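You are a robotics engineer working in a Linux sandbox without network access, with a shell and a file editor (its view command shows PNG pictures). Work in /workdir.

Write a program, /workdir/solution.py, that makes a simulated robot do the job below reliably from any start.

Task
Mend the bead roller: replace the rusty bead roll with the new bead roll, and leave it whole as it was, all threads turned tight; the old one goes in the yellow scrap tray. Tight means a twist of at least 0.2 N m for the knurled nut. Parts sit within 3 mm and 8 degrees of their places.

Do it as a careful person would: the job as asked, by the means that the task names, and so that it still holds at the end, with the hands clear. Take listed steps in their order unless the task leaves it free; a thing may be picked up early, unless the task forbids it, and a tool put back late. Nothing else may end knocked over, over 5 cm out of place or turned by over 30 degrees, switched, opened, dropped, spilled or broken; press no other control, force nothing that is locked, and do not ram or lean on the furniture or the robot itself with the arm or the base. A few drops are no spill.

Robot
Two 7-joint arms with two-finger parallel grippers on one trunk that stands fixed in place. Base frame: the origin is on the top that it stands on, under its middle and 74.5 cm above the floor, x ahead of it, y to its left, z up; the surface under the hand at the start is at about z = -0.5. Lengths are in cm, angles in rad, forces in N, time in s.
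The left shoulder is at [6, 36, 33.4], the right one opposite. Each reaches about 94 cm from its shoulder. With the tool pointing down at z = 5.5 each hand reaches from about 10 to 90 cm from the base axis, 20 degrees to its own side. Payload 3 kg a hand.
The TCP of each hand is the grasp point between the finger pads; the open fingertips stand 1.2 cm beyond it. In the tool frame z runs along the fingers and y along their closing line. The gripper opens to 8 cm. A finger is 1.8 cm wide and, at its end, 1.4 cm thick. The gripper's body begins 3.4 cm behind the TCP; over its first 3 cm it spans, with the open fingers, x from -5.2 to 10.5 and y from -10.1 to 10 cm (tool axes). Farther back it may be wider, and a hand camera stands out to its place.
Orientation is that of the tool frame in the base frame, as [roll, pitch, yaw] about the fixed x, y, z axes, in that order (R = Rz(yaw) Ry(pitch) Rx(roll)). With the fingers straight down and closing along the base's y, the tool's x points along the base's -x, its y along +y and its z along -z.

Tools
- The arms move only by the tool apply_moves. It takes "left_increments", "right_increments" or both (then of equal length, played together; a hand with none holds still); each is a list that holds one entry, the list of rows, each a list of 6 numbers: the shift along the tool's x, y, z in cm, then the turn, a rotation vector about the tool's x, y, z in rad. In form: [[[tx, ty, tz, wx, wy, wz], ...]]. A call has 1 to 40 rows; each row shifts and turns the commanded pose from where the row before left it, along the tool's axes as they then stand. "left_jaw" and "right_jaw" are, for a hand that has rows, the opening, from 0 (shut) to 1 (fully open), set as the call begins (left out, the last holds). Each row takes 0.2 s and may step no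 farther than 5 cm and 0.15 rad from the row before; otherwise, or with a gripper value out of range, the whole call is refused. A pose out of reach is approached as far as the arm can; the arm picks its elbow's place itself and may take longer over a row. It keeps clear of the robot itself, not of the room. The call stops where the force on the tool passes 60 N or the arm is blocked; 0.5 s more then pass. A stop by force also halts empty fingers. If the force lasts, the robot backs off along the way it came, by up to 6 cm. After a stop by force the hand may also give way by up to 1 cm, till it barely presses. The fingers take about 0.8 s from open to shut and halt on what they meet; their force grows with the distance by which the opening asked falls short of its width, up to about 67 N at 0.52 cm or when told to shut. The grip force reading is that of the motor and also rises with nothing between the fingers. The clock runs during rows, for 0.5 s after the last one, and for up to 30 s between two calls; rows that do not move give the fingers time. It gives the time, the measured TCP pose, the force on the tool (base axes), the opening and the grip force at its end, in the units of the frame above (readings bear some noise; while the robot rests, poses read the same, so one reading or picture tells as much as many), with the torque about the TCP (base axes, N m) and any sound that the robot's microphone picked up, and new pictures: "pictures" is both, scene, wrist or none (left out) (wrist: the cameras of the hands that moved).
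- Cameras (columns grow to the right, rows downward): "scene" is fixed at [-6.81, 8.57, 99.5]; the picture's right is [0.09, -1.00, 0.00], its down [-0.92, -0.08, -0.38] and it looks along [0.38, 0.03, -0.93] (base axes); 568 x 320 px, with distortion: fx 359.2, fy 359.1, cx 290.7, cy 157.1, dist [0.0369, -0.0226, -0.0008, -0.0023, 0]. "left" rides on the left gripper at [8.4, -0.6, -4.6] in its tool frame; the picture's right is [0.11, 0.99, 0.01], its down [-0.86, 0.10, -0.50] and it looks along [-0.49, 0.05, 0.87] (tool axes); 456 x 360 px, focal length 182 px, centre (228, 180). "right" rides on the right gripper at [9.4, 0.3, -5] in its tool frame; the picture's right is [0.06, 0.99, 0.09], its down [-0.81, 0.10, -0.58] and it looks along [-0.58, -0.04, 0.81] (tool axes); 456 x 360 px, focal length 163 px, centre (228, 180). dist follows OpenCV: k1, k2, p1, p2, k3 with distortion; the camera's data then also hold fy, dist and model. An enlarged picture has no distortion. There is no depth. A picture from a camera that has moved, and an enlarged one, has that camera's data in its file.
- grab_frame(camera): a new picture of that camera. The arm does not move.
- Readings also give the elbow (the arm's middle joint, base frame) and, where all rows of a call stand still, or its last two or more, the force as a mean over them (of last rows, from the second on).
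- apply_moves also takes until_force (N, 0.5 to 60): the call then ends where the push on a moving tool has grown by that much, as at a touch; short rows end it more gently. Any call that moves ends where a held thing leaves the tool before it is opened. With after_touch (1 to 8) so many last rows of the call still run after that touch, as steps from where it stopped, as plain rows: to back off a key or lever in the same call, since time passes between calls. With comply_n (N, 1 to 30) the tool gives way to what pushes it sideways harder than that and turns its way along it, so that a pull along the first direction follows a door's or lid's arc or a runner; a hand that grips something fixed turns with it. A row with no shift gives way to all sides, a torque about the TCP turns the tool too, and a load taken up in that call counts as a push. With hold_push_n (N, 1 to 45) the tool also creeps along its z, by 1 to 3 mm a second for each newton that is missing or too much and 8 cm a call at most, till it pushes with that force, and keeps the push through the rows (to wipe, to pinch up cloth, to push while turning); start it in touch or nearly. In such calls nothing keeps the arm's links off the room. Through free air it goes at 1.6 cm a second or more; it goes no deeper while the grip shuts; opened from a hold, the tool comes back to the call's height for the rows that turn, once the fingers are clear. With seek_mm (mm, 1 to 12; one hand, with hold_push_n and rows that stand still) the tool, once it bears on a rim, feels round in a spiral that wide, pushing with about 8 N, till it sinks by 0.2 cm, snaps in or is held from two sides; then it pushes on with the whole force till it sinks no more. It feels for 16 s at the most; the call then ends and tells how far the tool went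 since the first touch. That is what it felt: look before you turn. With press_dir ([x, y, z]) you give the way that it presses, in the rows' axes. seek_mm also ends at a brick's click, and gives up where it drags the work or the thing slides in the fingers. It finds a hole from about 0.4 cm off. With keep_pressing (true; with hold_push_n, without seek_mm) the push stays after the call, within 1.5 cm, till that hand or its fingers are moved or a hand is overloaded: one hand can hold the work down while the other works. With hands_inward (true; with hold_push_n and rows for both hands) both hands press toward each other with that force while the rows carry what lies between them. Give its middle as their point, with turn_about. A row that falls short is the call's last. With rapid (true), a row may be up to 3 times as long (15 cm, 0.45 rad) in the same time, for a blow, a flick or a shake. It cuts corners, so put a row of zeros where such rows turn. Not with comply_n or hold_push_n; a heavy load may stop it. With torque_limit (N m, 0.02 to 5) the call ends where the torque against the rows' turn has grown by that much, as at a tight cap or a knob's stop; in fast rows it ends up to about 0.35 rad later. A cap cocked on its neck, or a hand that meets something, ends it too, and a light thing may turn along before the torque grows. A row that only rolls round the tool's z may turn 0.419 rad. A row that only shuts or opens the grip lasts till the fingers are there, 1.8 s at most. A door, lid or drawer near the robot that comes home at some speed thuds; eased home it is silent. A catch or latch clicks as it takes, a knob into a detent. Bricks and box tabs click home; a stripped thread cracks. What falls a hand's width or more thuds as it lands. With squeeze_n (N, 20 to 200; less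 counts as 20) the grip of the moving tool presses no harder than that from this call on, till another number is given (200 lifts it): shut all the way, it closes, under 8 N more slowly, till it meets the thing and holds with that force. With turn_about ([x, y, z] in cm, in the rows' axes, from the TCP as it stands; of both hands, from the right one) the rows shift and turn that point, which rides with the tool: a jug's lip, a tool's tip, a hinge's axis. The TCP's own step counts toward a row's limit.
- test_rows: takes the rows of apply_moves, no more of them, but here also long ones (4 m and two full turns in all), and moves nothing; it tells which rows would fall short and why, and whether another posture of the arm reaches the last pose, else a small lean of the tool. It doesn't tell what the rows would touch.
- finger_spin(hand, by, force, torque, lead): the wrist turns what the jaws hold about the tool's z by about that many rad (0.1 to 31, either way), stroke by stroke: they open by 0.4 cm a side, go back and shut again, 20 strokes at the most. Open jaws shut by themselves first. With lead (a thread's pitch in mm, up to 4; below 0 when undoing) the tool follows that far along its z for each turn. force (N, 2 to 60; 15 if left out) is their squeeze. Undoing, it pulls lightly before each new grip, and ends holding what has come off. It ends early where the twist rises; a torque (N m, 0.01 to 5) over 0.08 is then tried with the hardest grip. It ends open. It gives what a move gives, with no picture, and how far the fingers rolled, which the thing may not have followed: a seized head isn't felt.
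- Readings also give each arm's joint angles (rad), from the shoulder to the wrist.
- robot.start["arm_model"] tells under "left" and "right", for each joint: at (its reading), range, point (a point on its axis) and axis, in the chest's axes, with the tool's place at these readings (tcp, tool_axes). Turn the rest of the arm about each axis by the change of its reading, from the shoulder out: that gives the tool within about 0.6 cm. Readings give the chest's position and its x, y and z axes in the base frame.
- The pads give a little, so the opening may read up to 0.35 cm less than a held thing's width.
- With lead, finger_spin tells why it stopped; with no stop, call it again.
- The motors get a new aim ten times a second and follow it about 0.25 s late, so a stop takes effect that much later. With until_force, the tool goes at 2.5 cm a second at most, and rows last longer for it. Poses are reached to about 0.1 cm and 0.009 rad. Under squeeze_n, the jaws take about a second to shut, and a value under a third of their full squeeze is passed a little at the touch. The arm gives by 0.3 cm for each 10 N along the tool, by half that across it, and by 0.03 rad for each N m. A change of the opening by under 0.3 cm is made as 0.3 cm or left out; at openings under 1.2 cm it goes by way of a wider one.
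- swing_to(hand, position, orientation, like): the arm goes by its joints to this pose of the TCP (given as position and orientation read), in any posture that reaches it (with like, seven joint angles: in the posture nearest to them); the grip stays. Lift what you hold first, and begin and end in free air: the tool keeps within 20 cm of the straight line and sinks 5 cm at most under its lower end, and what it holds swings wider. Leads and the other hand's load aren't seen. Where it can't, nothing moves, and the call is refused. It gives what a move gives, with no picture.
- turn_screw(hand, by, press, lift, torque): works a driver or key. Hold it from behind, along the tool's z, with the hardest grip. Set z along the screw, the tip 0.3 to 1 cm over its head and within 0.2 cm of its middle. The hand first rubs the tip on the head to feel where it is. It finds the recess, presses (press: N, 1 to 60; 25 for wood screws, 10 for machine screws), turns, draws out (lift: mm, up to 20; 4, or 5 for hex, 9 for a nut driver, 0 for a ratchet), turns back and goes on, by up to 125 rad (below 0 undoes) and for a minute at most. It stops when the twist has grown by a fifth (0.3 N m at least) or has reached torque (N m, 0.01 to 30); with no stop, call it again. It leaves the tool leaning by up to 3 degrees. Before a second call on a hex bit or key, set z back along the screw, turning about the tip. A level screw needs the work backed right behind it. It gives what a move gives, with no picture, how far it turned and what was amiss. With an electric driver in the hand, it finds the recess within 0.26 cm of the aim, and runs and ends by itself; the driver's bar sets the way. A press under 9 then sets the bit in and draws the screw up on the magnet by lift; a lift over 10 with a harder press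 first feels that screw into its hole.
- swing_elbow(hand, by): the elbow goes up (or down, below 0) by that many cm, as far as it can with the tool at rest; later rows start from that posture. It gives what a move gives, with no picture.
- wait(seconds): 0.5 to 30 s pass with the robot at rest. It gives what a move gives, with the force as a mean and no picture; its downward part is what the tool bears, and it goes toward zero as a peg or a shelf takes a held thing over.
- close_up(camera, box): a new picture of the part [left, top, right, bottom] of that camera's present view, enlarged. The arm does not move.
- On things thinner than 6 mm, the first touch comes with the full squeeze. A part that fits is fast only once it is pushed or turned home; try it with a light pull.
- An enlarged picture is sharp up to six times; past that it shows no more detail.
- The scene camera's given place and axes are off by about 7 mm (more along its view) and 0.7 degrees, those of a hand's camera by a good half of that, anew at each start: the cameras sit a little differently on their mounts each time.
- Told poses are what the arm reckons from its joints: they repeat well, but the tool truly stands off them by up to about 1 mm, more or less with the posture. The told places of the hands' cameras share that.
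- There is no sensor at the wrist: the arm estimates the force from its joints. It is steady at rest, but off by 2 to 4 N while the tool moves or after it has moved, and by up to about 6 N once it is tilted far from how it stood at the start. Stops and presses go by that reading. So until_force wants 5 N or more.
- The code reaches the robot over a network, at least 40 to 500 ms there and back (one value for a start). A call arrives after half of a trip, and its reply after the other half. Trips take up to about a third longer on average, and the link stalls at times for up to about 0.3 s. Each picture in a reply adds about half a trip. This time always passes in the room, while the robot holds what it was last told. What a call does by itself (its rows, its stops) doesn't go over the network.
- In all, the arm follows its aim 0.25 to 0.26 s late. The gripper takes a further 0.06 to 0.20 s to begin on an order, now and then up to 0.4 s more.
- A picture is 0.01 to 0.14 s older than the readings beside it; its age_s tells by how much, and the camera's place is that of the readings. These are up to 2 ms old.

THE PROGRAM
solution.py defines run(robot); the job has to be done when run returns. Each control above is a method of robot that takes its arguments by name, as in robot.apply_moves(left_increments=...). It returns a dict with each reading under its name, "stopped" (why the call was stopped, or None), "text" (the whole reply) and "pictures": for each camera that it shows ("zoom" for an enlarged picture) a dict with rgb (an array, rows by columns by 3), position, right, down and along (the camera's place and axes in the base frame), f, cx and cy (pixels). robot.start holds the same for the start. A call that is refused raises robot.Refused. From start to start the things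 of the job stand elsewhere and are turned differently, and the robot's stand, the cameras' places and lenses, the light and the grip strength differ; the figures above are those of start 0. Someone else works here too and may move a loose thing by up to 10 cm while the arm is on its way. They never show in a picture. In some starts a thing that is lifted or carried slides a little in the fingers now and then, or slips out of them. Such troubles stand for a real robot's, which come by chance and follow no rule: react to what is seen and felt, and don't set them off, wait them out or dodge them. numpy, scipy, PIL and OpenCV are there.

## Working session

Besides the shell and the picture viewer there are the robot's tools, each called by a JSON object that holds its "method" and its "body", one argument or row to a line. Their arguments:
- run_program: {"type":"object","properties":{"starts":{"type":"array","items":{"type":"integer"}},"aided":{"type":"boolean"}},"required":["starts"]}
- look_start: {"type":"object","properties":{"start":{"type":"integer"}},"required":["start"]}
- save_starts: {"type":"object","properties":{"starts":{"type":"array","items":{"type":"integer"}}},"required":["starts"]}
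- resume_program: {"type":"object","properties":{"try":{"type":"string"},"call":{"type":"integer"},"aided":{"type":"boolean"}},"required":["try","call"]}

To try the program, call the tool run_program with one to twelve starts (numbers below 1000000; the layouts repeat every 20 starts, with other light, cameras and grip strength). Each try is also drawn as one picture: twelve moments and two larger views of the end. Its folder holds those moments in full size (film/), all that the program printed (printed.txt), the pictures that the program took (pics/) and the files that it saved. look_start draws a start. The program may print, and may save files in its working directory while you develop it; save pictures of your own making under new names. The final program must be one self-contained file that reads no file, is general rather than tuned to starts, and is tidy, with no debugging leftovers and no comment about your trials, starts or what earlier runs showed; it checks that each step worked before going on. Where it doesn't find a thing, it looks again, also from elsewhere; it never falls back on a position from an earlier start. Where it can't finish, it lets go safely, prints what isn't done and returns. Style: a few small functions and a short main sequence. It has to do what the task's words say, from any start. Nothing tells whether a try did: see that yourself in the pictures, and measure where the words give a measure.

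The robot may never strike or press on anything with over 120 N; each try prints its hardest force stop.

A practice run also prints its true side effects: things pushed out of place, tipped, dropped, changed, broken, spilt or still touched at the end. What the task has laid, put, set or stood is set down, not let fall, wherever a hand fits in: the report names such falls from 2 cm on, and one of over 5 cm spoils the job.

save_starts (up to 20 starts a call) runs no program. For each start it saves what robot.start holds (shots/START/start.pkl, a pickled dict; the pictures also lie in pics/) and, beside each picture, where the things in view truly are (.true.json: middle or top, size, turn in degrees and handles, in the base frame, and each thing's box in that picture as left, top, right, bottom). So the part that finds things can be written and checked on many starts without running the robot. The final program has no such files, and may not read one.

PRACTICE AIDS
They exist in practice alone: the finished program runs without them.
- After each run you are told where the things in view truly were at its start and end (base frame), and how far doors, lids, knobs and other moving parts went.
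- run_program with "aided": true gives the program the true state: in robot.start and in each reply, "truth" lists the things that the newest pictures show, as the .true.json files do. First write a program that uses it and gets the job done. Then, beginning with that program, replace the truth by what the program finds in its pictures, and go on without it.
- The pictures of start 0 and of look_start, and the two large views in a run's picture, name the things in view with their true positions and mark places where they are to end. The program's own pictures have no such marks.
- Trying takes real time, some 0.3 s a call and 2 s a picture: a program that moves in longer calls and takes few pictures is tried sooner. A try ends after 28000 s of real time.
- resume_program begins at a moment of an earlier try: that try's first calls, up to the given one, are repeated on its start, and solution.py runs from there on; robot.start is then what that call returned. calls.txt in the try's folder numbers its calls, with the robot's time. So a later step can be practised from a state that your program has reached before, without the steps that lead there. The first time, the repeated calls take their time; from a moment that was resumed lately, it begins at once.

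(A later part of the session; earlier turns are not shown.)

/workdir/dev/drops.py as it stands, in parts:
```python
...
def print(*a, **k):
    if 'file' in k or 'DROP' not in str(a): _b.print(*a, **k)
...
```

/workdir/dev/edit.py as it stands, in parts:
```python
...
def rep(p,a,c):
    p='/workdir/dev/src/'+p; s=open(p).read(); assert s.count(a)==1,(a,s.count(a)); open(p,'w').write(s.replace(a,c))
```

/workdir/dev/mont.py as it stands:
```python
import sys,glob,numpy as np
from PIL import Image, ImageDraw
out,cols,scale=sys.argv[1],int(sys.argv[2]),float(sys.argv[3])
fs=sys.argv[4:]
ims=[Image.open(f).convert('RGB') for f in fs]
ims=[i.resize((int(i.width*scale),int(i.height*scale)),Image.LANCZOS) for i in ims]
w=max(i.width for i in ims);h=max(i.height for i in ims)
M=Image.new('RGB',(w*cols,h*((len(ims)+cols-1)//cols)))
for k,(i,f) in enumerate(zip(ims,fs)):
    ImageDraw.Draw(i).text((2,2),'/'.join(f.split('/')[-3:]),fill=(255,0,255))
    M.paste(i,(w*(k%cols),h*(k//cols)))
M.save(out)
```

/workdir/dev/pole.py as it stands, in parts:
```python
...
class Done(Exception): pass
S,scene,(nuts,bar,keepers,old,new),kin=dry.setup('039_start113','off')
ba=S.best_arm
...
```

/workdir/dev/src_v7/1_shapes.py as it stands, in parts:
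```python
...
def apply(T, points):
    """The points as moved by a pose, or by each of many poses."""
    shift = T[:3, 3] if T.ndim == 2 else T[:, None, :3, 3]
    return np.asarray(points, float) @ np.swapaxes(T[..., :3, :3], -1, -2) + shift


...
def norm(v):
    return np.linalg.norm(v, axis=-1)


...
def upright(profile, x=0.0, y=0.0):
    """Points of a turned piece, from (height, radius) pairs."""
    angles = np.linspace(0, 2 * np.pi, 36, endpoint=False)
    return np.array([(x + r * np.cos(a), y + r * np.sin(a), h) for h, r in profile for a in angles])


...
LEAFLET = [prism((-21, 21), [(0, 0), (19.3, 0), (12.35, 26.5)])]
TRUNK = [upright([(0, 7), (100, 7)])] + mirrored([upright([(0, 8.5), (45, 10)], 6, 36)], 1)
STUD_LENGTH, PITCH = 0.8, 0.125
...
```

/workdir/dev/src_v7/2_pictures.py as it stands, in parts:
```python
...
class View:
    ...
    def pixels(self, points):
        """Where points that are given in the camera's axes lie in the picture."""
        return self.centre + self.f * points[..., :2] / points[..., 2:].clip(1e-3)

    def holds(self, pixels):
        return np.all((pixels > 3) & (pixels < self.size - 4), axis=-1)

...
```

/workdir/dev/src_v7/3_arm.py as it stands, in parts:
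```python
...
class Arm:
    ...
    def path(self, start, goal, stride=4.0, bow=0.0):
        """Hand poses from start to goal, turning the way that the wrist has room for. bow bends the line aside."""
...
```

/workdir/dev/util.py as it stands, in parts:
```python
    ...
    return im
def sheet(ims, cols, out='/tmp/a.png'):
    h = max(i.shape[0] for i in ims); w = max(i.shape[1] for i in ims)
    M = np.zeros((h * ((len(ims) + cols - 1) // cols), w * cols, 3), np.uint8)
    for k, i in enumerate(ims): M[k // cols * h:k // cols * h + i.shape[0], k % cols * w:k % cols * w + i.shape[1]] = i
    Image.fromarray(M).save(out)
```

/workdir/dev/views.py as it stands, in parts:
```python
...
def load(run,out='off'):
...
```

```bash
cd /workdir && cat dev/views.py; cat dev/src/2_pictures.py
```

```text
"""load(run) -> S, scene, parts, view(n): scene after the survey (with vision intact) and any recorded picture as a View"""
import sys; sys.path.insert(0,'/workdir/dev')
import offline, numpy as np
from PIL import Image
def load(run,out='off'):
    S=offline.module(out=out); tape=offline.Tape(run); files=list(tape.pics); scene=S.Scene(S._Robot(tape)); travel=S.travel
    def taped(scene,arm,goal,**k):
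        while tape.recs[tape.n+1][0] in('apply_moves','swing_to'):
            if tape.recs[tape.n+1][0]=='swing_to': tape.n+=1
            else: arm.play([S.STILL])
    S.travel=taped; parts=S.survey(scene); S.travel=travel
    recs=[r for r in tape.recs if 'refused' not in r[2]]
    idx=[n for n,r in enumerate(recs) if n and r[2]['pictures']]; F=dict(zip(idx,files))
    def view(n,zoom=True):
        k,kw,r=recs[n]; arm=scene.arms[kw['camera']=='left']
        arm.note(next(recs[m][2] for m in range(n,-1,-1) if 'left_position' in recs[m][2]))
        v=S.View(dict(list(r['pictures'].values())[0],rgb=np.array(Image.open(F[n]).convert('RGB'))),arm); v.file=F[n]; v.truth=r.get('truth')
        if zoom and k=='grab_frame' and n+1<len(recs) and recs[n+1][0]=='close_up': v.zoom=view(n+1)
        return v
    def round_after(n): return [view(m) for m in [m for m in idx if m>n and recs[m][0]=='grab_frame'][:4]]
    view.round=round_after; view.recs=recs
    return S,scene,parts,view


# ---------------------------------------------------------------- pictures

# Logarithms of red and of blue over green, less those of the mat in the same picture.
COLOURS = {"mat": (0, 0), "grey": (0.15, 0.06), "teal": (-0.12, 0.12), "brass": (0.36, -0.45), "wood": (0.32, -0.13),
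           "rust": (0.6, -0.2)}
LABELS, UNSEEN = [*COLOURS, "unseen"], len(COLOURS)
AHEAD, ASIDE = np.arange(4, 74), np.arange(-56, 66)
TABLE = box(AHEAD, ASIDE, [0])


def sample(image, pixels):
    return cv2.remap(image, pixels.astype(np.float32), None, cv2.INTER_LINEAR, borderMode=cv2.BORDER_REPLICATE)


def hidden(points, things, margin):
    """Which of the points lie behind one of the things; all in the camera's axes."""
    behind = np.zeros(len(points), bool)
    for solids, T in things:
        for solid in solids:
            behind |= solid.hides(place(inv(T)), apply(inv(T), points), margin)
    return behind


def jaws(opening):
    return [level((0, 0, 0), yaw) @ pose((0, opening / 2, 0)) for yaw in (0, np.pi)]


class View:
    """A picture from a hand's camera. Its colours are read from itself, its edges from its zoom."""

    def __init__(self, picture, arm):
        self.rgb, self.arm, self.opening = np.asarray(picture["rgb"]), arm, arm.opening
        axes = np.column_stack([picture[k] for k in ("right", "down", "along")])
        self.told = pose(picture["position"], Rotation.from_matrix(axes).as_matrix())
        arm.told_mounts.append(inv(arm.pose) @ self.told)
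        self.f, self.centre = picture["f"], np.array([picture["cx"], picture["cy"]]) - 0.5
        self.size = np.array(self.rgb.shape[1::-1])
        self.tone = np.sqrt(cv2.GaussianBlur(self.rgb.astype(np.float32), (0, 0), 0.7) + 4)
        self.zoom = self

    @property
    def hand(self):
        return self.told @ inv(np.mean(self.arm.told_mounts, axis=0))

    @property
    def from_base(self):
        return inv(self.hand @ self.arm.mount)

    def pixels(self, points):
        """Where points that are given in the camera's axes lie in the picture."""
        return self.centre + self.f * points[..., :2] / points[..., 2:].clip(1e-3)

    def holds(self, pixels):
        return np.all((pixels > 3) & (pixels < self.size - 4), axis=-1)

    def own_hand(self, mount):
        """The fingers, and the rest of the hand, in the camera's axes."""
        fingers = [inv(mount) @ jaw for jaw in jaws(self.opening)]
        return [(FINGER, T) for T in fingers], [(KNUCKLE, T) for T in fingers] + [(PALM, inv(mount))]

    def pick(self, image, points, outside):
        """What an image of this view's size has at these points of the base frame."""
        pixels = self.pixels(apply(self.from_base, points))
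        column, row = np.moveaxis(pixels.round().clip(0, self.size - 1).astype(int), -1, 0)
        values = image[row, column]
        values[~self.holds(pixels)] = outside
        return values

    def without(self, labels, things):
        """The labels, blanked out over the things, which are given in the camera's axes."""
        labels = labels.copy()
        for solids, T in things:
            for solid in solids:
                points = apply(T, np.vstack([solid.starts + t * solid.spans for t in np.linspace(0, 1, 12)]))
                if (points[:, 2] > 0.5).any():
                    rim = cv2.convexHull(self.pixels(points[points[:, 2] > 0.5]).astype(np.int32))
                    cv2.polylines(cv2.fillConvexPoly(labels, rim, UNSEEN), [rim], True, UNSEEN, 5)
        return labels

    @cached_property
    def labels(self):
        """For each pixel the number of the nearest of the COLOURS. The hand and what it holds are left out."""
        logs = np.log(cv2.medianBlur(self.rgb, 3) + 8.0)
        hues = logs[..., ::2] - logs[..., 1:2]
        table = self.pick(hues, TABLE[::3], 0)
        green = np.vstack([table[table.sum(axis=1) < -0.1], [(-0.25, -0.18)]])
        mat = green[cKDTree(green).query_ball_point(green, 0.05, return_length=True).argmax()]
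        labels = norm(hues[:, :, None] - mat - list(COLOURS.values())).argmin(axis=2).astype(np.uint8)
        load = [(self.arm.load.solids, inv(self.arm.mount) @ self.arm.load.local)] if self.arm.load else []
        return self.without(labels, itertools.chain(load, *self.own_hand(self.arm.mount)))

    def shows(self, colours, points, labels=None):
        """Which of the points of the base frame have one of these colours, and which have any."""
        found = self.pick(self.labels if labels is None else labels, points, UNSEEN)
        return np.isin(LABELS, list(colours))[found], found != UNSEEN


def colour_scores(labels, thing, poses):
    """For each pose, how well the thing would cover a patch of its colour that ends at its foot, in these views."""
    inner, around = (apply(poses, points) for points in thing.marks())
    coloured, in_view = np.sum([view.shows([thing.colour], inner, labels[view]) for view in labels], axis=(0, 3))
    grounds = thing.grounds - {thing.colour}
    ground, shown = np.any([view.shows(grounds, around, labels[view]) for view in labels], axis=0)
    return coloured / np.maximum(in_view + 10, 60) * np.where(shown, ground, 0.7).mean(axis=1) ** 2


def colour_votes(view, colour, points, things):
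    """For each of the points in plain view, whether it has the colour. Points and things are in the camera's axes."""
    coloured, in_view = view.shows([colour], apply(inv(view.from_base), points[~hidden(points, things, 0)]))
    return coloured[in_view]


def edge_scores(view, things, moves, width):
    """For each move in the base frame, how well the edges of things[0] would then lie on contrast in the picture."""
    points, normals = edge_points(view, things, 0)
    if not len(points):
        return np.zeros(len(moves))
    seen = apply(things[0][1], points)
    across = normals * np.maximum(1, width * view.f / seen[:, 2:])
    pixels = view.pixels(apply(view.from_base @ moves @ inv(view.from_base), seen))
    contrast = norm(sample(view.tone, pixels + across) - sample(view.tone, pixels - across))
    return np.sum(np.minimum(contrast, 2) * view.holds(pixels), axis=1)


def edge_points(view, things, which, step=5):
    """The visible edge points of things[which] in its own axes, and their normals in the picture.

    things: (solids, pose in the camera's axes) for everything that may be in the way.
    """
    solids, T = things[which]
    eye = place(inv(T))
    found = [s.outline(eye, step * norm(eye - s.points.mean(axis=0)) / view.f) for s in solids]
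    points, ways = (np.concatenate(a) for a in zip(*found))
    owner = np.repeat(np.arange(len(solids)), [len(p) for p, _ in found])
    seen = apply(T, points)
    keep = view.holds(view.pixels(seen))
    for n, solid in enumerate(solids):
        test = keep & (owner != n)
        keep[test] = ~solid.hides(eye, points[test])
    keep[keep] = ~hidden(seen[keep], things[:which] + things[which + 1:], -0.03)
    way = unit(view.pixels(apply(T, points[keep] + 0.01 * ways[keep])) - view.pixels(seen[keep]))
    return points[keep], way[:, ::-1] * [1, -1]


def nearest_edges(view, pixels, normals, reach):
    """For each pixel, how far along its normal the picture has an edge, and how much to trust it."""
    steps = np.arange(-np.ceil(reach) - 1.5, np.ceil(reach) + 2, 0.5)
    line = pixels[:, None] + steps[:, None] * normals[:, None]
    side = normals[:, None, ::-1] * [1, -1]
    tone = np.mean([sample(view.tone, line + a * side) for a in (-2, -1, 0, 1, 2)], axis=0)
    slope = norm(tone[:, 2:] - tone[:, :-2])
    before, here, after = slope[:, :-2], slope[:, 1:-1], slope[:, 2:]
    merit = np.sqrt(here) * ((here >= before) & (here > after)) * np.exp(-(steps[2:-2] / reach) ** 2)
    best = np.arange(len(pixels)), merit.argmax(axis=1)
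    fine = (before[best] - after[best]) / np.minimum(before[best] - 2 * here[best] + after[best], -1e-6)
    return steps[2:-2][best[1]] + fine.clip(-1, 1) / 4, (merit[best] > 0) * np.clip(here[best] / 0.25 - 0.4, 0, 1)


def edge_votes(view, things, which):
    """For each point on a thing's edges, how far the picture bears it out, from zero to one."""
    points, normals = edge_points(view, things, which)
    if not len(points):
        return []
    seen = apply(things[which][1], points)
    slack = max(1.0, 0.05 * view.f / np.median(seen[:, 2]))
    gaps, trust = nearest_edges(view, view.pixels(seen), normals, 3 * slack)
    return (abs(gaps) < slack) * np.minimum(2 * trust, 1)


def share(votes, if_none):
    votes = np.concatenate(votes)
    return (votes.sum() + 3 * if_none) / (len(votes) + 3)


def match(views, scene, leeway, reaches):
    """The changes to a scene that lay its edges on those in the pictures.

    scene(changes, view) gives the things to fit and the things that only hide them, in the camera's axes.
    leeway tells how large each change is likely to be; reaches are the search widths of the rounds.
    """
    basis = np.diag(leeway)[np.flatnonzero(leeway)]
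    x = np.zeros(len(basis))
    for reach in reaches:
        found = []
        for view in views:
            fitted, hiding = scene(x @ basis, view)
            nudged = [scene(x @ basis + 1e-3 * change, view)[0] for change in basis]
            for n, (_, T) in enumerate(fitted):
                points, normals = edge_points(view, fitted + hiding, n)
                if len(points):
                    width = max(1.5, reach * view.f / np.median(apply(T, points)[:, 2]))
                    pixels = view.pixels(apply(T, points))
                    moved = np.array([view.pixels(apply(other[n][1], points)) - pixels for other in nudged])
                    found.append((np.sum(moved * normals, axis=2).T * 1e3, np.full(len(points), width / 3),
                                  *nearest_edges(view, pixels, normals, width)))
        if not found:
            break
        slopes, spread, gaps, trust = (np.concatenate(a) for a in zip(*found))
        step = np.zeros(len(x))
        for _ in range(8):
            weighed = slopes.T * trust / (spread ** 2 + (gaps - slopes @ step) ** 2) / 4
            step = np.linalg.solve(weighed @ slopes + np.eye(len(x)), weighed @ gaps - x)
        x += step
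    return x @ basis
```

```bash
cd /workdir && cat > /tmp/p.py <<'E'
import sys; sys.path.insert(0,'/workdir/dev')
from views import *
import cv2
S,scene,parts,view=load('039_start113')
ims=[]
for n,r in enumerate(view.recs):
    if r[0]=='grab_frame' and 210<n<293:
        v=view(n,False)
        p=S.apply(v.from_base,[(0,0,8)])
        if p[0,2]>0 and v.holds(v.pixels(p))[0]:
            im=cv2.resize((255*(v.rgb/255.)**.55).astype(np.uint8),None,fx=1.5,fy=1.5,interpolation=cv2.INTER_CUBIC)
            for z,r_,c in((0,7,(255,0,0)),(0,6,(0,255,0)),(4,6,(0,255,0)),(10,5,(0,255,255)),(20,5,(255,255,0)),(30,5,(255,0,255))):
                q=S.apply(v.from_base,S.upright([(z+scene.height*(z==0),r_)]))
                for a in (v.pixels(q[q[:,2]>0])*1.5).astype(int): cv2.circle(im,tuple(a.tolist()),1,c,-1)
            cv2.putText(im,str(v.told[:3,3].round()),(5,20),0,.6,(255,255,255))
            ims.append(im)
print(len(ims)); ims=(ims+[ims[0]*0]*4)
ims=[ims[i] for i in (0,2,3,4)]
cv2.imwrite('/tmp/a.png',np.vstack([np.hstack(ims[:2]),np.hstack(ims[2:4])])[...,::-1])
E
python3 /tmp/p.py
```

```text
8
```

View /tmp/a.png

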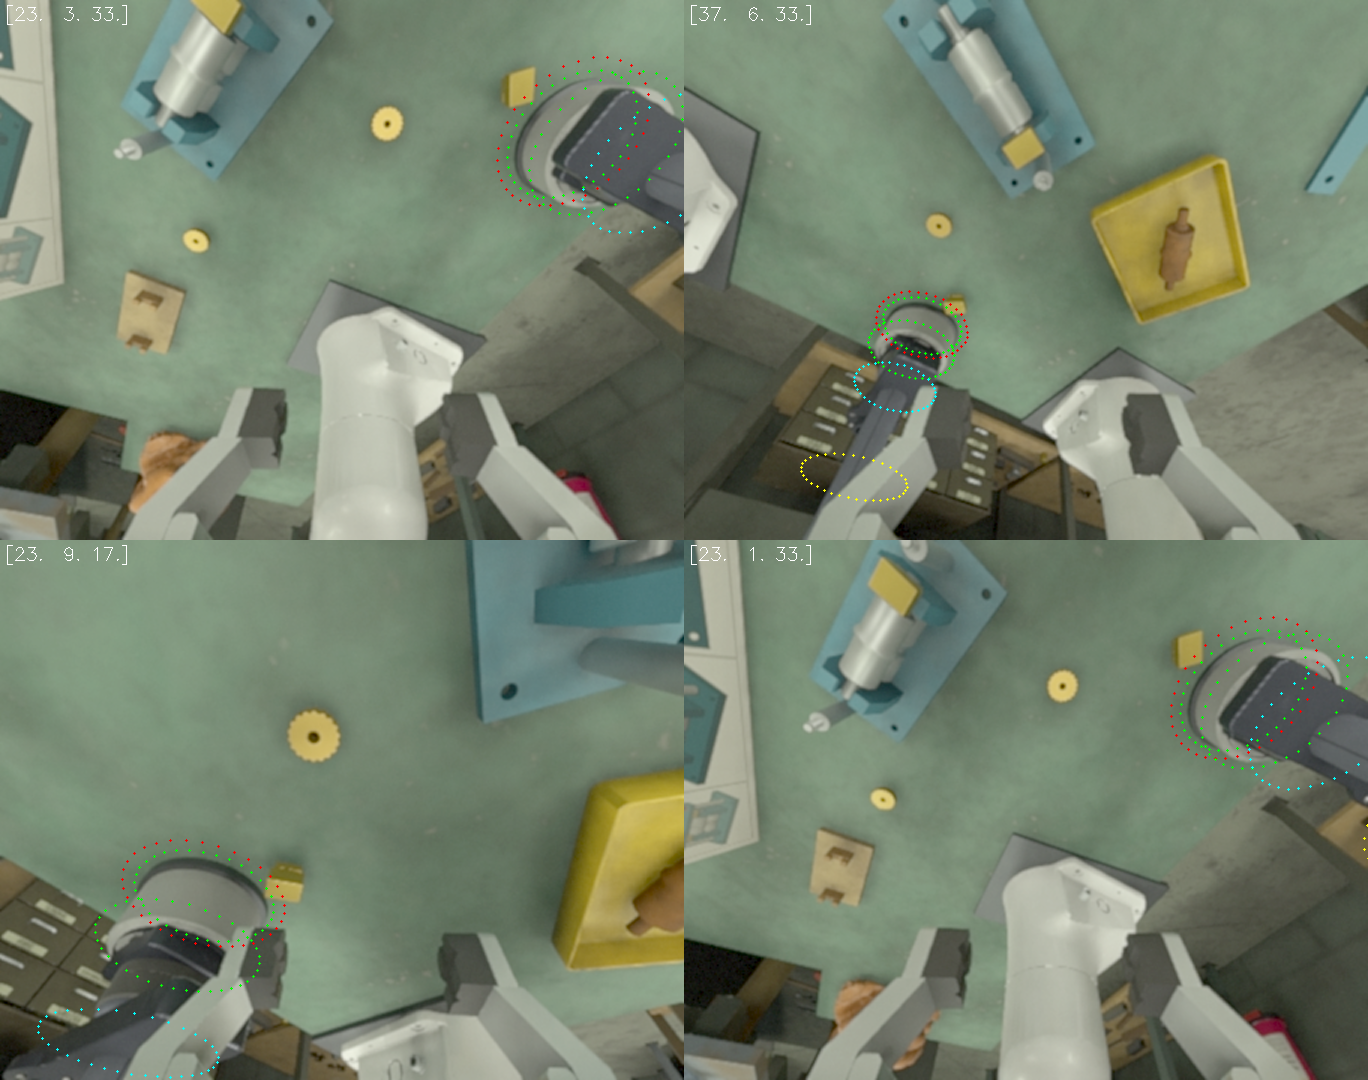

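```bash
cd /workdir && python3 - <<'E'
import sys; sys.path.insert(0,'/workdir/dev')
from edit import *
rep('1_shapes.py',"TRUNK = [upright([(0, 7), (100, 7)])]","TRUNK = [upright([(0, 5.8), (100, 5.8)])]")
E
python3 dev/pole.py
```

```text
keeper (8.8, -1.3) -140 [grip 29-5 left strain 1.2 yaw 130 pitch 0.92 clear 0.21 n=728] planned
keeper (10.5, -1.3) -140 [grip 11-4 right strain 0.9 yaw -140 pitch 0.80 clear 0.79 n=728] planned
keeper (12, 3) -140 fine
keeper (14, 3) -140 fine
keeper (14, 3) 90 [grip 1-1 right strain 0.3 yaw -0 pitch -0.32 clear 0.27 n=702] planned
knurled nut (9, 3) 0 [grip 20-2 right strain 1.3 yaw 30 pitch -0.45 clear 0.27 n=533] planned
knurled nut (12, 3) 0 fine
keeper (12, 15) -140 fine
keeper (18, 25) -140 [grip 7-4 left strain 0.5 yaw 130 pitch 0.80 clear 0.79 n=728] planned
keeper (22, 32) -140 [grip 12-5 left strain 0.8 yaw 135 pitch 0.80 clear 0.79 n=728] planned
keeper (12, -18) -140 [grip 5-4 right strain 0.0 yaw -140 pitch 0.80 clear 0.59 n=728] planned
```

```bash
cd /workdir && for r in 038_start98 039_start107 039_start109 039_start111; do echo == $r; grep -B13 "TROUBLE the bridge bar has not gone home" runs/$r/log.txt | cut -c1-175 | grep -v "> \|= guide"; done
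```

```text
== 038_start98
 541.1 296    . apply_ r 14  [25.81 10.6  14.98] F [ 2.   0.  -0.7] Mz 0.05 w 2.78 q [ 0.27  0.28  0.87  2.36 -0.38  0.63  0.8 ] 
 541.1 297    m090 bead roller OK - sc [0.82 1.  ] d [ 0.04 -0.01  0.  ] [0.0, 0.0, 0.0] ERR [-0.   -0.   -0.12] yaw -0 tilt 0/0 #0 0.1s
 541.1 297    m091 bridge bar OK right sc [0.9 1. ] d [-0.    0.    0.19] [-0.0, -0.001, 0.001] ERR [ 0.05  0.01 -0.1 ] yaw -0 tilt 0/0 #0 1.9s
 545.0 298    . apply_ r 5 {'until_force': 9} [25.75 10.52 12.97] F [ 1.2  0.7 -1.3] Mz 0.34 w 2.78 q [ 0.29  0.35  0.85  2.36 -0.47  0.6   0.85] 
 545.0 299    m092 bead roller OK - sc [0.91 1.  ] d [ 0.    0.   -0.01] [0.0, 0.0, -0.001] ERR [-0.   -0.   -0.13] yaw -0 tilt 0/0 #0 0.1s
 545.0 299    m093 bridge bar OK right sc [0.88 1.  ] d [ 0.   -0.   -0.01] [0.0, -0.001, 0.0] ERR [-0.04 -0.   -0.1 ] yaw 0 tilt 0/0 #0 2.1s
 548.6 300    . apply_ r 2 {'until_force': 9} [25.63 10.49 12.11] F [ 0.7 -0.4 -1.8] Mz 0.1 w 2.78 q [ 0.31  0.36  0.82  2.36 -0.5   0.58  0.89] 
 548.6 301    m094 bead roller OK - sc [0.89 1.  ] d [ 0.07  0.02 -0.  ] [0.0, 0.0, 0.0] ERR [ 0.07  0.02 -0.13] yaw -0 tilt 0/0 #0 0.1s
 550.3 302     . apply_ r 15 {'until_force': 6} [25.8  10.5  11.65] F [-0.5  0.7 -1. ] Mz 0.05 w 2.78 q [ 0.31  0.38  0.81  2.36 -0.51  0.57  0.89] stopped in row 4 (right han
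 550.3 302     = lower 1.529
 552.2 303   . apply_ r 6  [25.82 10.55 14.2 ] F [ 1.   0.2 -2.6] Mz 0.09 w 2.78 q [ 0.26  0.31  0.88  2.37 -0.41  0.61  0.82] 
 552.2 303   !! TROUBLE the bridge bar has not gone home
== 039_start107
 535.4 300    . apply_ r 15  [25.8   9.29 15.17] F [-1.7 -2.1 -4.8] Mz 0.18 w 2.83 q [ 0.83  0.15  0.32  2.42 -0.08  0.58 -0.62] 
 535.4 301    m105 bead roller OK - sc [0.98 1.  ] d [-0.04 -0.03 -0.01] [0.0, 0.0, 0.002] ERR [-0.11 -0.04 -0.1 ] yaw -0 tilt 0/0 #0 0.1s
 535.4 301    m106 bridge bar OK right sc [0.94 1.  ] d [ 0.03  0.   -0.05] [0.0, -0.006, -0.0] ERR [ 0.   -0.06 -0.05] yaw -0 tilt 0/0 #0 0.0s
 537.2 302    . apply_ r 5 {'until_force': 9} [25.84  9.28 13.  ] F [-0.3 -0.9 -3.8] Mz 0.28 w 2.83 q [ 0.83  0.21  0.31  2.42 -0.1   0.52 -0.61] 
 537.2 303    m107 bead roller OK - sc [0.98 1.  ] d [ 0.01 -0.02 -0.02] [0.0, 0.0, -0.0] ERR [-0.11 -0.06 -0.11] yaw -0 tilt 0/0 #0 0.1s
 537.2 303    m108 bridge bar OK right sc [0.87 1.  ] d [ 0.04  0.   -0.01] [-0.0, 0.001, 0.0] ERR [-0.05 -0.11 -0.  ] yaw -0 tilt 0/0 #0 2.2s
 540.6 304    . apply_ r 2 {'until_force': 9} [25.75  9.29 12.02] F [-0.4 -1.1 -3.9] Mz 0.24 w 2.83 q [ 0.84  0.23  0.3   2.43 -0.12  0.49 -0.6 ] 
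 540.6 305    m109 bead roller OK - sc [0.97 1.  ] d [ 0.02 -0.01 -0.01] [0.0, 0.0, -0.001] ERR [-0.08 -0.07 -0.12] yaw -0 tilt 0/0 #0 0.1s
 542.1 306     . apply_ r 15 {'until_force': 6} [25.79  9.36 11.63] F [ 1.5 -1.2 -3.7] Mz 0.06 w 2.83 q [ 0.84  0.24  0.3   2.42 -0.14  0.49 -0.58] stopped in row 4 (right han
 542.1 306     = lower 1.567
 543.8 307   . apply_ r 6  [25.79  9.31 14.12] F [-1.2 -1.2 -7.5] Mz 0.29 w 2.83 q [ 0.83  0.18  0.32  2.42 -0.1   0.55 -0.61] 
 543.8 307   !! TROUBLE the bridge bar has not gone home
== 039_start109
 567.3 298    . apply_ r 19  [37.57 18.76 15.4 ] F [-0.1  2.  -2.2] Mz 0.03 w 2.95 q [ 0.35  0.63  0.77  1.87 -0.55  0.87 -0.43] 
 567.3 299    m099 bead roller OK - sc [0.97 1.  ] d [-0.01 -0.03  0.  ] [0.0, 0.0, 0.0] ERR [ 0.06 -0.01 -0.04] yaw 0 tilt 0/0 #0 0.1s
 567.3 299    m100 bridge bar OK right sc [0.88 1.  ] d [ 0.04 -0.   -0.02] [-0.001, 0.0, -0.001] ERR [ 0.03 -0.05 -0.03] yaw 0 tilt 1/0 #0 2.2s
 571.4 300    . apply_ r 5 {'until_force': 9} [37.53 18.7  13.23] F [-1.1  2.3 -2.5] Mz 0.21 w 2.95 q [ 0.37  0.66  0.74  1.88 -0.59  0.83 -0.41] 
 571.4 301    m101 bead roller OK - sc [0.89 1.  ] d [-0.02  0.01  0.  ] [0.0, 0.0, 0.001] ERR [ 0.04  0.   -0.03] yaw 1 tilt 0/0 #0 0.1s
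 571.4 301    m102 bridge bar OK right sc [0.83 1.  ] d [ 0. -0.  0.] [-0.001, 0.002, 0.001] ERR [ 0.04 -0.11  0.  ] yaw -0 tilt 1/0 #0 2.0s
 574.6 302    . apply_ r 2 {'until_force': 9} [37.56 18.66 12.57] F [-1.2  2.  -2.7] Mz 0.13 w 2.95 q [ 0.37  0.67  0.73  1.88 -0.59  0.81 -0.42] 
 574.6 303    m103 bead roller OK - sc [0.9 1. ] d [ 0.01 -0.    0.  ] [0.0, 0.0, -0.0] ERR [ 0.05 -0.   -0.03] yaw 0 tilt 0/0 #0 0.1s
 576.3 304     . apply_ r 15 {'until_force': 6} [37.55 18.7  11.95] F [ 0.   2.  -3.3] Mz 0.02 w 2.95 q [ 0.38  0.68  0.72  1.88 -0.6   0.81 -0.41] stopped in row 4 (right han
 576.3 304     = lower 1.513
 578.1 305   . apply_ r 6  [37.54 18.66 14.59] F [-0.4  1.3 -3. ] Mz -0.16 w 2.95 q [ 0.36  0.64  0.75  1.88 -0.56  0.84 -0.44] 
 578.1 305   !! TROUBLE the bridge bar has not gone home
== 039_start111
 505.1 272    . apply_ r 16  [23.32  8.19 15.01] F [0.1 0.5 0.3] Mz 0.22 w 2.82 q [ 0.06  0.23  1.1   2.48 -0.38  0.58 -0.02] 
 505.1 273    m095 bead roller OK - sc [0.97 1.  ] d [-0.01  0.01 -0.02] [0.0, 0.0, 0.002] ERR [-0.02  0.03 -0.11] yaw -0 tilt 0/0 #0 0.1s
 505.1 273    m096 bridge bar OK right sc [0.91 1.  ] d [ 0.05  0.   -0.02] [-0.0, 0.002, -0.0] ERR [-0.09 -0.06 -0.06] yaw -0 tilt 0/0 #0 0.0s
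 507.2 274    . apply_ r 5 {'until_force': 9} [23.27  8.06 12.58] F [-1.3 -1.7 -1.5] Mz 0.26 w 2.82 q [ 0.15  0.3   0.98  2.48 -0.5   0.54  0.07] 
 507.2 275    m097 bead roller OK - sc [0.94 1.  ] d [ 0.03  0.04 -0.01] [0.0, 0.0, -0.002] ERR [ 0.01  0.07 -0.12] yaw -0 tilt 0/0 #0 0.1s
 507.2 275    m098 bridge bar OK right sc [0.9 1. ] d [-0.01  0.   -0.01] [-0.0, -0.003, 0.002] ERR [-0.03 -0.02 -0.07] yaw -0 tilt 0/0 #0 2.2s
 510.8 276    . apply_ r 2 {'until_force': 9} [23.27  8.2  11.88] F [ 0.2 -1.5 -0.6] Mz 0.21 w 2.82 q [ 0.18  0.33  0.95  2.47 -0.53  0.53  0.09] 
 510.8 277    m099 bead roller OK - sc [0.94 1.  ] d [-0.02 -0.02 -0.  ] [0.0, 0.0, 0.002] ERR [-0.02  0.04 -0.12] yaw -0 tilt 0/0 #0 0.1s
 512.5 278     . apply_ r 15 {'until_force': 6} [23.31  8.11 11.32] F [ 0.1 -0.9 -2.1] Mz 0.02 w 2.82 q [ 0.21  0.34  0.92  2.46 -0.56  0.53  0.12] stopped in row 4 (right han
 512.5 278     = lower 1.499
 514.4 279   . apply_ r 6  [23.3   8.09 13.91] F [ 1.3  0.3 -1.7] Mz 0.13 w 2.82 q [ 0.12  0.26  1.03  2.48 -0.43  0.57  0.03] 
 514.4 279   !! TROUBLE the bridge bar has not gone home
```

```bash
cd /workdir && grep -n "new roll\|TROUBLE" runs/039_start109/log.txt | cut -c1-185 | head -40
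```

```text
17:  32.6  24  R006 new roll OK 4 4 ERR [ 0.56 -0.94  0.02] yaw 11 tilt 11/0 0.7s [0.52 0.65] [0.5  0.68] [0.36 0.98]
232: 333.3 181  > fit new roll
235: 333.3 181   > reach_for new roll left
239: 346.0 184    m051 new roll OK - sc [0.51 0.87] d [ 1.22  1.22 -0.09] [-0.0, 0.116, 0.065] ERR [ 1.78  0.28 -0.07] yaw 15 tilt 11/7 #5 1.0s
240: 346.0 184    !! TROUBLE the new roll was not where it had been
242: 346.0 184  > fit new roll
245: 346.0 184   > reach_for new roll left
248: 359.0 186    m053 new roll OK - sc [0.55 0.73] d [-1.5  -0.87  0.15] [-0.008, -0.024, 0.075] ERR [ 0.28 -0.59  0.08] yaw 19 tilt 11/5 #4 1.0s
249: 359.0 186    !! TROUBLE the new roll was not where it had been
251: 359.0 186  > fit new roll
254: 359.0 186   > reach_for new roll left
257: 372.2 188    m055 new roll OK - sc [0.51 0.72] d [ 0.78  0.3  -0.  ] [-0.009, -0.003, 0.101] ERR [ 1.06 -0.29  0.08] yaw 25 tilt 11/5 #3 1.0s
260: 375.8 190    m057 new roll OK - sc [0.45 0.8 ] d [-0.59 -0.51  0.04] [0.0, -0.096, -0.002] ERR [ 0.48 -0.79  0.13] yaw 25 tilt 11/1 #2 1.2s
263: 380.7 192   > lift left new roll
265: 382.5 194   m058 new roll OK left sc [0.5 1. ] d [0.3  0.   0.91] [-0.0, -0.349, -0.055] ERR [ 0.64 -0.49 -0.81] yaw 22 tilt 11/20 #16 2.1s
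266: 382.5 194   > guide_in left new roll
269: 391.1 196    m060 new roll OK left sc [0.5 1. ] d [ 0.3   0.02 -0.18] [-0.0, -0.014, 0.007] ERR [ 0.64  0.41 -0.81] yaw 22 tilt 25/9 #1 2.0s
272: 395.0 198    m062 new roll OK left sc [0.55 1.  ] d [-6.42  0.08  2.5 ] [-0.0, 0.007, 0.001] ERR [ 2.38 -6.25 -0.83] yaw 22 tilt 25/9 #34 1.9s
273: 395.0 198    !! TROUBLE the new roll was not where it had been
276: 400.7 200   m063 new roll OK left sc [0.48 1.  ] d [ 1.86 -0.12 -0.81] [0.001, 0.019, -0.008] ERR [ 4.35 -1.66 -0.63] yaw 24 tilt 18/1 #25 1.8s
282: 408.6 204   m064 new roll NO - sc [0.25 0.04] d [0. 0. 0.] [0.0, 0.0, -0.0] ERR [ 3.89 -1.04  0.08] yaw 22 tilt 6/0 #0 1.0s
283: 408.6 204   > find new roll
289: 424.4 213    > inspect new roll
294: 447.1 225     R065 new roll OK 2 2 ERR [-0.01 -0.03 -0.07] yaw -0 tilt 6/7 0.8s [0.72 1.  ] [0.72 1.  ]
297: 447.1 225  > fit new roll
300: 447.1 225   > reach_for new roll left
302: 467.0 227    m066 new roll OK - sc [0.73 1.  ] d [-0.01  0.06  0.03] [0.0, 0.019, 0.001] ERR [-0.02  0.03 -0.04] yaw -0 tilt 6/6 #0 1.0s
304: 470.4 229    m067 new roll OK - sc [0.87 1.  ] d [ 0.01 -0.03  0.06] [0.0, -0.022, 0.0] ERR [-0.01 -0.    0.02] yaw -0 tilt 6/7 #2 1.1s
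307: 475.1 231   > lift left new roll
309: 476.9 233   m068 new roll OK left sc [0.81 1.  ] d [0.03 0.   0.03] [0.0, -0.002, -0.0] ERR [-0.03  0.02 -0.08] yaw 0 tilt 6/7 #0 1.9s
310: 476.9 233   > guide_in left new roll
313: 482.1 235    m070 new roll OK left sc [0.81 1.  ] d [ 0.01 -0.   -0.  ] [0.0, -0.001, -0.001] ERR [-0.02  0.02 -0.06] yaw 0 tilt 16/18 #0 1.9s
316: 485.9 237    m072 new roll OK left sc [0.81 1.  ] d [ 0.03 -0.    0.01] [0.0, -0.007, 0.001] ERR [-0.07  0.07 -0.07] yaw 0 tilt 17/18 #0 1.9s
325: 494.2 242   m075 new roll OK bead  sc [0.82 0.04] d [-0.01 -0.01 -0.04] [-0.0, -0.001, 0.004] ERR [-0.01  0.13  0.11] yaw 0 tilt 11/18 #0 0.1s
413: 578.1 305   !! TROUBLE the bridge bar has not gone home
```

```bash
cd /workdir && cat > /tmp/m.py <<'E'
import re,glob,numpy as np,collections
A=[];B=collections.defaultdict(list)
for f in sorted(glob.glob('runs/03[3-9]_start*/log.txt')):
    t=open(f).read(); r=f.split('/')[1]
    m=re.search(r'R\d+ new roll (OK|NO).*?s \[(\S+) +(\S*?) *\]',t)
    e=re.search(r'R\d+ new roll OK \d+ \d+ ERR \[(.*?)\] yaw (\S+)',t)
    if m and e: A.append((round(float(m[2])+.45*float(m[3]),2),r[-7:],round(float(np.linalg.norm(np.array(e[1].split(),float))),2),e[2]))
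    if r[:3] in('038','039'):
      for m in re.finditer(r'm\d+ ([a-z ]+) OK (\S+) +sc \[(\S+) +(\S*?) *\] .*?ERR \[(.*?)\] yaw (\S+)',t):
        B[m[1],{'-':'loose','bead':'seated'}.get(m[2],'held')].append((float(m[3])+.45*float(m[4]),np.linalg.norm(np.array(m[5].split(),float)),r[-3:]))
print(sorted(A)[:16]); print(np.percentile([a[0] for a in A],[25,50,75]))
for k,v in sorted(B.items()):
    v.sort(); print(k,len(v),np.percentile([x[0] for x in v],[2,10,50]).round(2),' '.join('%.2f/%.1f@%s'%x for x in v[:7]))
E
python3 /tmp/m.py; python3 dev/mont.py /tmp/a.png 1 0.75 runs/039_start109/m006.jpg;  python3 dev/mont.py /tmp/b.png 3 1 runs/039_start109/m05{1,5,8}.jpg; python3 dev/mont.py /tmp/c.png 1 1 /tmp/a.png /tmp/b.png
```

```text
[(0.81, 'tart109', 1.09, '11'), (0.9, 'start70', 0.18, '0'), (0.9, 'tart100', 0.25, '-1'), (0.91, 'start47', 0.73, '6'), (0.91, 'start57', 0.26, '-0'), (0.92, 'start67', 0.09, '1'), (0.92, 'start79', 0.11, '-1'), (0.92, 'start81', 0.08, '-1'), (0.93, 'start63', 0.31, '-0'), (0.94, 'start86', 0.18, '-2'), (0.95, 'start43', 0.38, '-1'), (0.95, 'start53', 0.13, '-1'), (0.95, 'start59', 0.09, '3'), (0.95, 'start64', 0.18, '12'), (0.95, 'start71', 0.05, '0'), (0.95, 'start93', 0.13, '-1')]
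[0.96  1.005 1.04 ]
('bead roller', 'loose') 1075 [1.05 1.13 1.25] 0.78/0.8@t96 0.79/0.8@t96 0.80/0.1@115 0.98/0.8@t96 1.00/0.2@106 1.00/0.1@106 1.01/0.2@106
('bridge bar', 'held') 134 [1.29 1.32 1.36] 1.24/0.1@109 1.28/0.1@t97 1.28/0.1@109 1.29/0.1@100 1.30/0.1@115 1.31/0.0@107 1.31/0.1@106
('bridge bar', 'loose') 84 [1.4  1.41 1.43] 1.40/0.1@112 1.40/0.1@t98 1.40/0.1@t98 1.40/0.1@t98 1.40/0.1@t98 1.40/0.1@t94 1.41/0.1@110
('bridge bar', 'seated') 95 [1.29 1.32 1.37] 1.26/0.1@106 1.28/0.0@t91 1.29/0.0@108 1.29/0.1@t96 1.30/0.1@107 1.30/0.2@113 1.31/0.0@t94
('keeper', 'held') 251 [1.32 1.36 1.4 ] 1.12/0.2@t99 1.25/0.5@t99 1.31/0.0@t99 1.31/0.1@101 1.31/0.1@104 1.32/0.1@101 1.33/0.1@109
('keeper', 'loose') 162 [1.31 1.38 1.43] 1.03/0.2@t99 1.25/0.0@t96 1.29/0.1@t99 1.30/0.0@t99 1.33/0.1@t99 1.34/0.1@t96 1.34/0.2@116
('keeper', 'seated') 143 [1.29 1.32 1.39] 1.22/0.1@t98 1.26/0.1@t98 1.29/0.1@t94 1.29/0.1@101 1.30/0.1@100 1.30/0.0@t91 1.30/0.1@t94
('knurled nut', 'held') 191 [1.22 1.27 1.33] 1.12/0.2@104 1.19/0.1@104 1.20/0.2@115 1.21/0.3@t98 1.22/0.1@115 1.23/0.1@105 1.23/0.2@t98
('knurled nut', 'loose') 150 [1.17 1.2  1.26] 0.82/1.1@104 0.83/0.2@104 1.15/0.1@104 1.17/0.3@t94 1.17/0.1@104 1.18/0.1@104 1.18/0.1@101
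('knurled nut', 'seated') 240 [1.2  1.23 1.29] 1.06/0.1@101 1.12/0.3@t96 1.13/0.0@101 1.14/0.4@t96 1.19/0.1@t90 1.20/0.0@116 1.20/0.4@t96
('new roll', 'held') 109 [0.96 1.21 1.3 ] 0.93/4.7@109 0.95/1.1@109 0.95/1.1@109 1.00/6.7@109 1.14/0.1@t96 1.15/0.1@t96 1.19/0.1@103
('new roll', 'loose') 104 [0.84 1.11 1.23] 0.81/0.0@104 0.81/0.9@109 0.83/1.1@109 0.87/0.1@104 0.88/0.0@102 0.88/0.0@102 0.88/0.7@109
('new roll', 'seated') 24 [0.84 1.12 1.26] 0.84/0.1@104 0.84/0.2@109 1.10/0.2@106 1.15/0.1@115 1.17/0.1@t97 1.21/0.0@t99 1.21/0.1@t96
('roll rest', 'loose') 52 [1.04 1.08 1.2 ] 0.86/0.1@115 1.04/0.1@t98 1.05/0.1@115 1.06/0.0@t98 1.07/0.1@109 1.07/0.1@t96 1.09/0.1@t91
('rusty roll', 'held') 48 [1.19 1.23 1.3 ] 1.19/0.1@115 1.19/0.1@106 1.22/0.1@100 1.22/0.1@113 1.23/0.0@108 1.23/0.1@109 1.24/0.1@106
('rusty roll', 'loose') 22 [1.01 1.21 1.26] 0.90/0.4@115 1.16/0.2@t98 1.21/0.3@106 1.21/0.1@110 1.22/0.0@t97 1.23/0.0@105 1.23/0.1@101
('rusty roll', 'seated') 48 [1.06 1.12 1.21] 1.04/0.1@t98 1.06/0.1@100 1.09/0.1@t98 1.10/0.2@t96 1.12/0.2@110 1.12/0.0@101 1.14/0.1@t97
('scrap tray', 'loose') 24 [0.83 0.93 1.01] 0.82/0.9@105 0.85/0.8@104 0.92/0.2@116 0.94/0.2@114 0.95/0.3@108 0.97/0.1@112 0.97/0.1@111
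```

View /tmp/c.png

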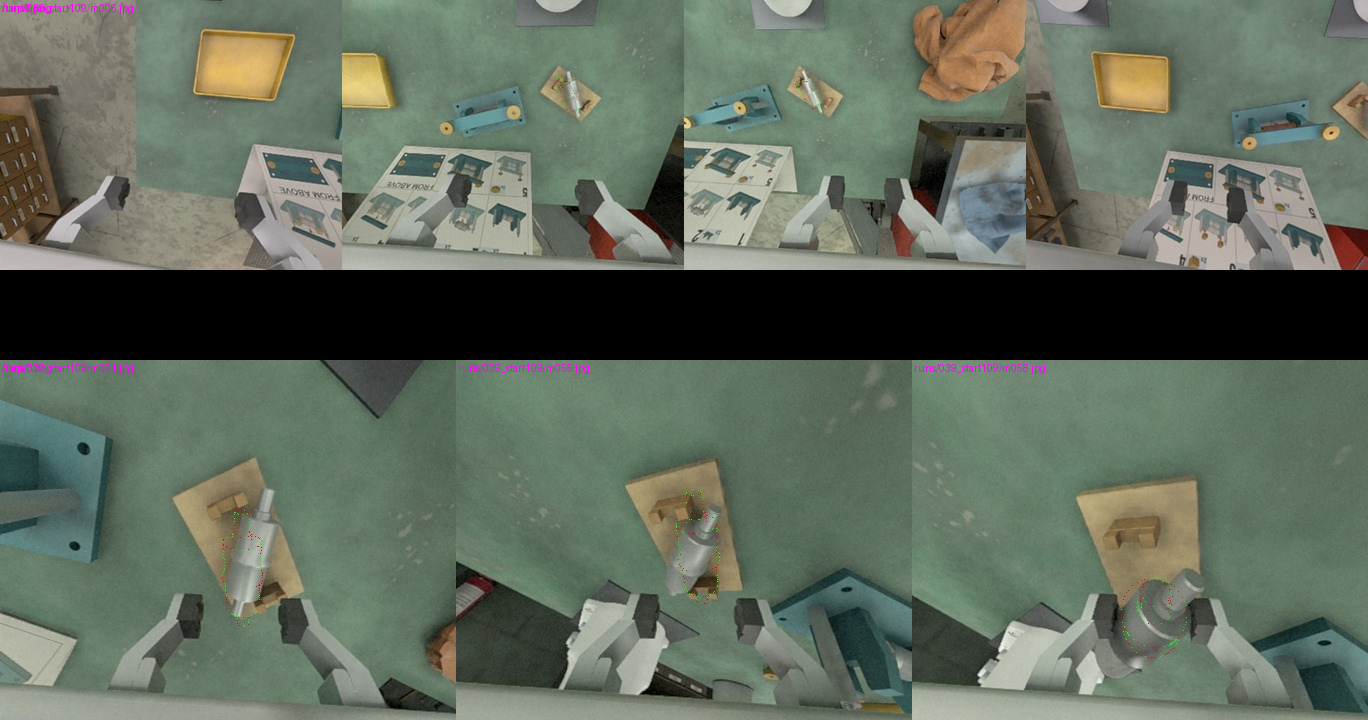

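```bash
cd /workdir && grep -H "new roll OK" runs/038_start102/log.txt runs/039_start104/log.txt | cut -c1-150 | awk '{$1=$1};1'; cat > /tmp/p.py <<'E'
import sys; sys.path.insert(0,'/workdir/dev')
from views import *
import cv2,re
ims=[]
for run in ('038_start102','039_start104','039_start109'):
    t=open('/workdir/runs/%s/log.txt'%run).read()
    ns=[int(m[1]) for m in re.finditer(r' (\d+) +m\d+ new roll OK \S+ +sc \[\S+ +0\.[0-4]',t)]
    S,scene,parts,view=load(run)
    for n in ns[:1]:
        v=view(n,False)
        pal=np.array([(0,120,0),(200,200,200),(0,160,200),(255,220,0),(160,110,60),(200,60,0),(0,0,0)],np.uint8)
        ims.append(np.vstack([v.rgb,pal[v.labels]]))
cv2.imwrite('/tmp/a.png',np.hstack(ims)[...,::-1])
E
python3 /tmp/p.py
```

```text
runs/038_start102/log.txt: 31.3 25 R006 new roll OK 4 4 ERR [-0.1 0.02 0.06] yaw -2 tilt 11/1 0.7s [0.57 0.9 ] [0.32 1. ] [0.32 0.72]
runs/038_start102/log.txt: 356.3 197 m052 new roll OK - sc [0.8 0.99] d [ 0.08 -0.05 -0.02] [-0.0, -0.008, 0.03] ERR [-0.02 -0.03 0.04] yaw 0 til
runs/038_start102/log.txt: 359.6 199 m054 new roll OK - sc [0.87 1. ] d [-0.04 -0. -0.03] [-0.0, 0.002, 0.003] ERR [-0.06 -0.03 0.01] yaw 0 til
runs/038_start102/log.txt: 366.7 203 m055 new roll OK right sc [0.83 1. ] d [ 0.06 -0.01 0.01] [-0.0, -0.003, -0.005] ERR [-0.01 -0.02 0.02] yaw
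runs/038_start102/log.txt: 382.3 205 m056 new roll OK right sc [0.84 1. ] d [-0.03 0.01 0.02] [0.0, -0.004, 0.002] ERR [-0.03 0.01 0.02] yaw -
runs/038_start102/log.txt: 391.0 209 m057 new roll OK - sc [0.85 0.99] d [ 0.14 -0.09 -0.04] [0.0, 0.063, 0.002] ERR [ 0. -0.03 0.03] yaw -0 til
runs/038_start102/log.txt: 393.7 211 m058 new roll OK - sc [0.86 0.04] d [-0.02 0.06 -0. ] [0.0, 0.003, -0.001] ERR [-0.02 0.03 0.03] yaw -0 ti
runs/038_start102/log.txt: 397.0 213 m059 new roll OK - sc [0.86 0.04] d [-0. -0.07 -0.03] [-0.0, 0.002, 0.002] ERR [-0.02 -0.04 0. ] yaw -0 ti
runs/038_start102/log.txt: 403.6 217 m060 new roll OK right sc [0.92 1. ] d [-0.02 -0. 0.05] [0.001, 0.001, -0.002] ERR [-0.03 -0.05 0.02] yaw
runs/038_start102/log.txt: 408.5 219 m062 new roll OK right sc [0.89 1. ] d [ 0.01 -0. -0.01] [0.0, -0.001, 0.0] ERR [ 0.03 -0.05 -0.02] yaw -0
runs/038_start102/log.txt: 412.3 221 m064 new roll OK right sc [0.9 1. ] d [ 0.01 -0. -0.01] [0.0, 0.001, -0.0] ERR [ 0. -0.02 0. ] yaw 0 til
runs/038_start102/log.txt: 420.6 226 m067 new roll OK bead sc [0.83 0.96] d [ 0.03 -0.06 0. ] [-0.0, -0.003, 0.004] ERR [ 0.01 -0.1 0.11] yaw -
runs/039_start104/log.txt: 35.5 25 R006 new roll OK 4 4 ERR [-0.06 -0.01 -0.02] yaw 4 tilt 11/1 0.8s [0.62 0.94] [0.62 0.94] [0.49 0.82]
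runs/039_start104/log.txt: 668.9 329 m069 new roll OK - sc [0.72 1. ] d [ 0.01 0.03 -0. ] [0.001, 0.002, -0.056] ERR [-0.06 0.03 -0.02] yaw 0 t
runs/039_start104/log.txt: 672.4 331 m071 new roll OK - sc [0.79 1. ] d [-0.05 -0.06 0.02] [0.0, 0.004, -0.006] ERR [-0.1 -0.03 -0. ] yaw 0 til
runs/039_start104/log.txt: 679.5 335 m072 new roll OK left sc [0.78 1. ] d [ 0.02 0.03 -0.03] [-0.0, -0.019, -0.008] ERR [-0. -0.08 0.01] yaw -
runs/039_start104/log.txt: 684.1 337 m073 new roll OK left sc [0.77 1. ] d [-0.03 0. 0.01] [-0.0, -0.002, -0.002] ERR [-0. -0.06 0.02] yaw
runs/039_start104/log.txt: 692.6 341 m074 new roll OK - sc [0.73 1. ] d [-0.06 -0.07 -0.03] [-0.001, 0.071, -0.003] ERR [ 0. -0.05 0.04] yaw -0
runs/039_start104/log.txt: 704.0 343 m075 new roll OK - sc [0.79 0.04] d [-0.01 0.07 -0. ] [-0.0, -0.001, 0.005] ERR [-0.01 0.02 0.03] yaw 0 ti
runs/039_start104/log.txt: 707.5 345 m076 new roll OK - sc [0.85 0.04] d [ 0.05 -0. 0.02] [-0.0, 0.002, 0.001] ERR [0.04 0.01 0.05] yaw 0 tilt 1
runs/039_start104/log.txt: 713.9 349 m077 new roll OK left sc [0.83 1. ] d [-0.03 -0. 0.02] [0.0, 0.012, -0.002] ERR [0.09 0.07 0.07] yaw -0 til
runs/039_start104/log.txt: 723.5 351 m079 new roll OK left sc [0.88 1. ] d [-0.01 0. 0.01] [0.0, 0.003, 0.003] ERR [ 0.02 0.12 -0.01] yaw -0
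runs/039_start104/log.txt: 727.3 353 m081 new roll OK left sc [0.84 1. ] d [-0.01 -0. -0.01] [0.0, -0.004, -0.001] ERR [-0.04 0.09 -0.09] yaw -
runs/039_start104/log.txt: 735.8 358 m084 new roll OK bead sc [0.82 0.04] d [ 0. -0.02 -0.03] [0.0, 0.0, 0.0] ERR [-0.06 0.08 0. ] yaw 1 tilt
```

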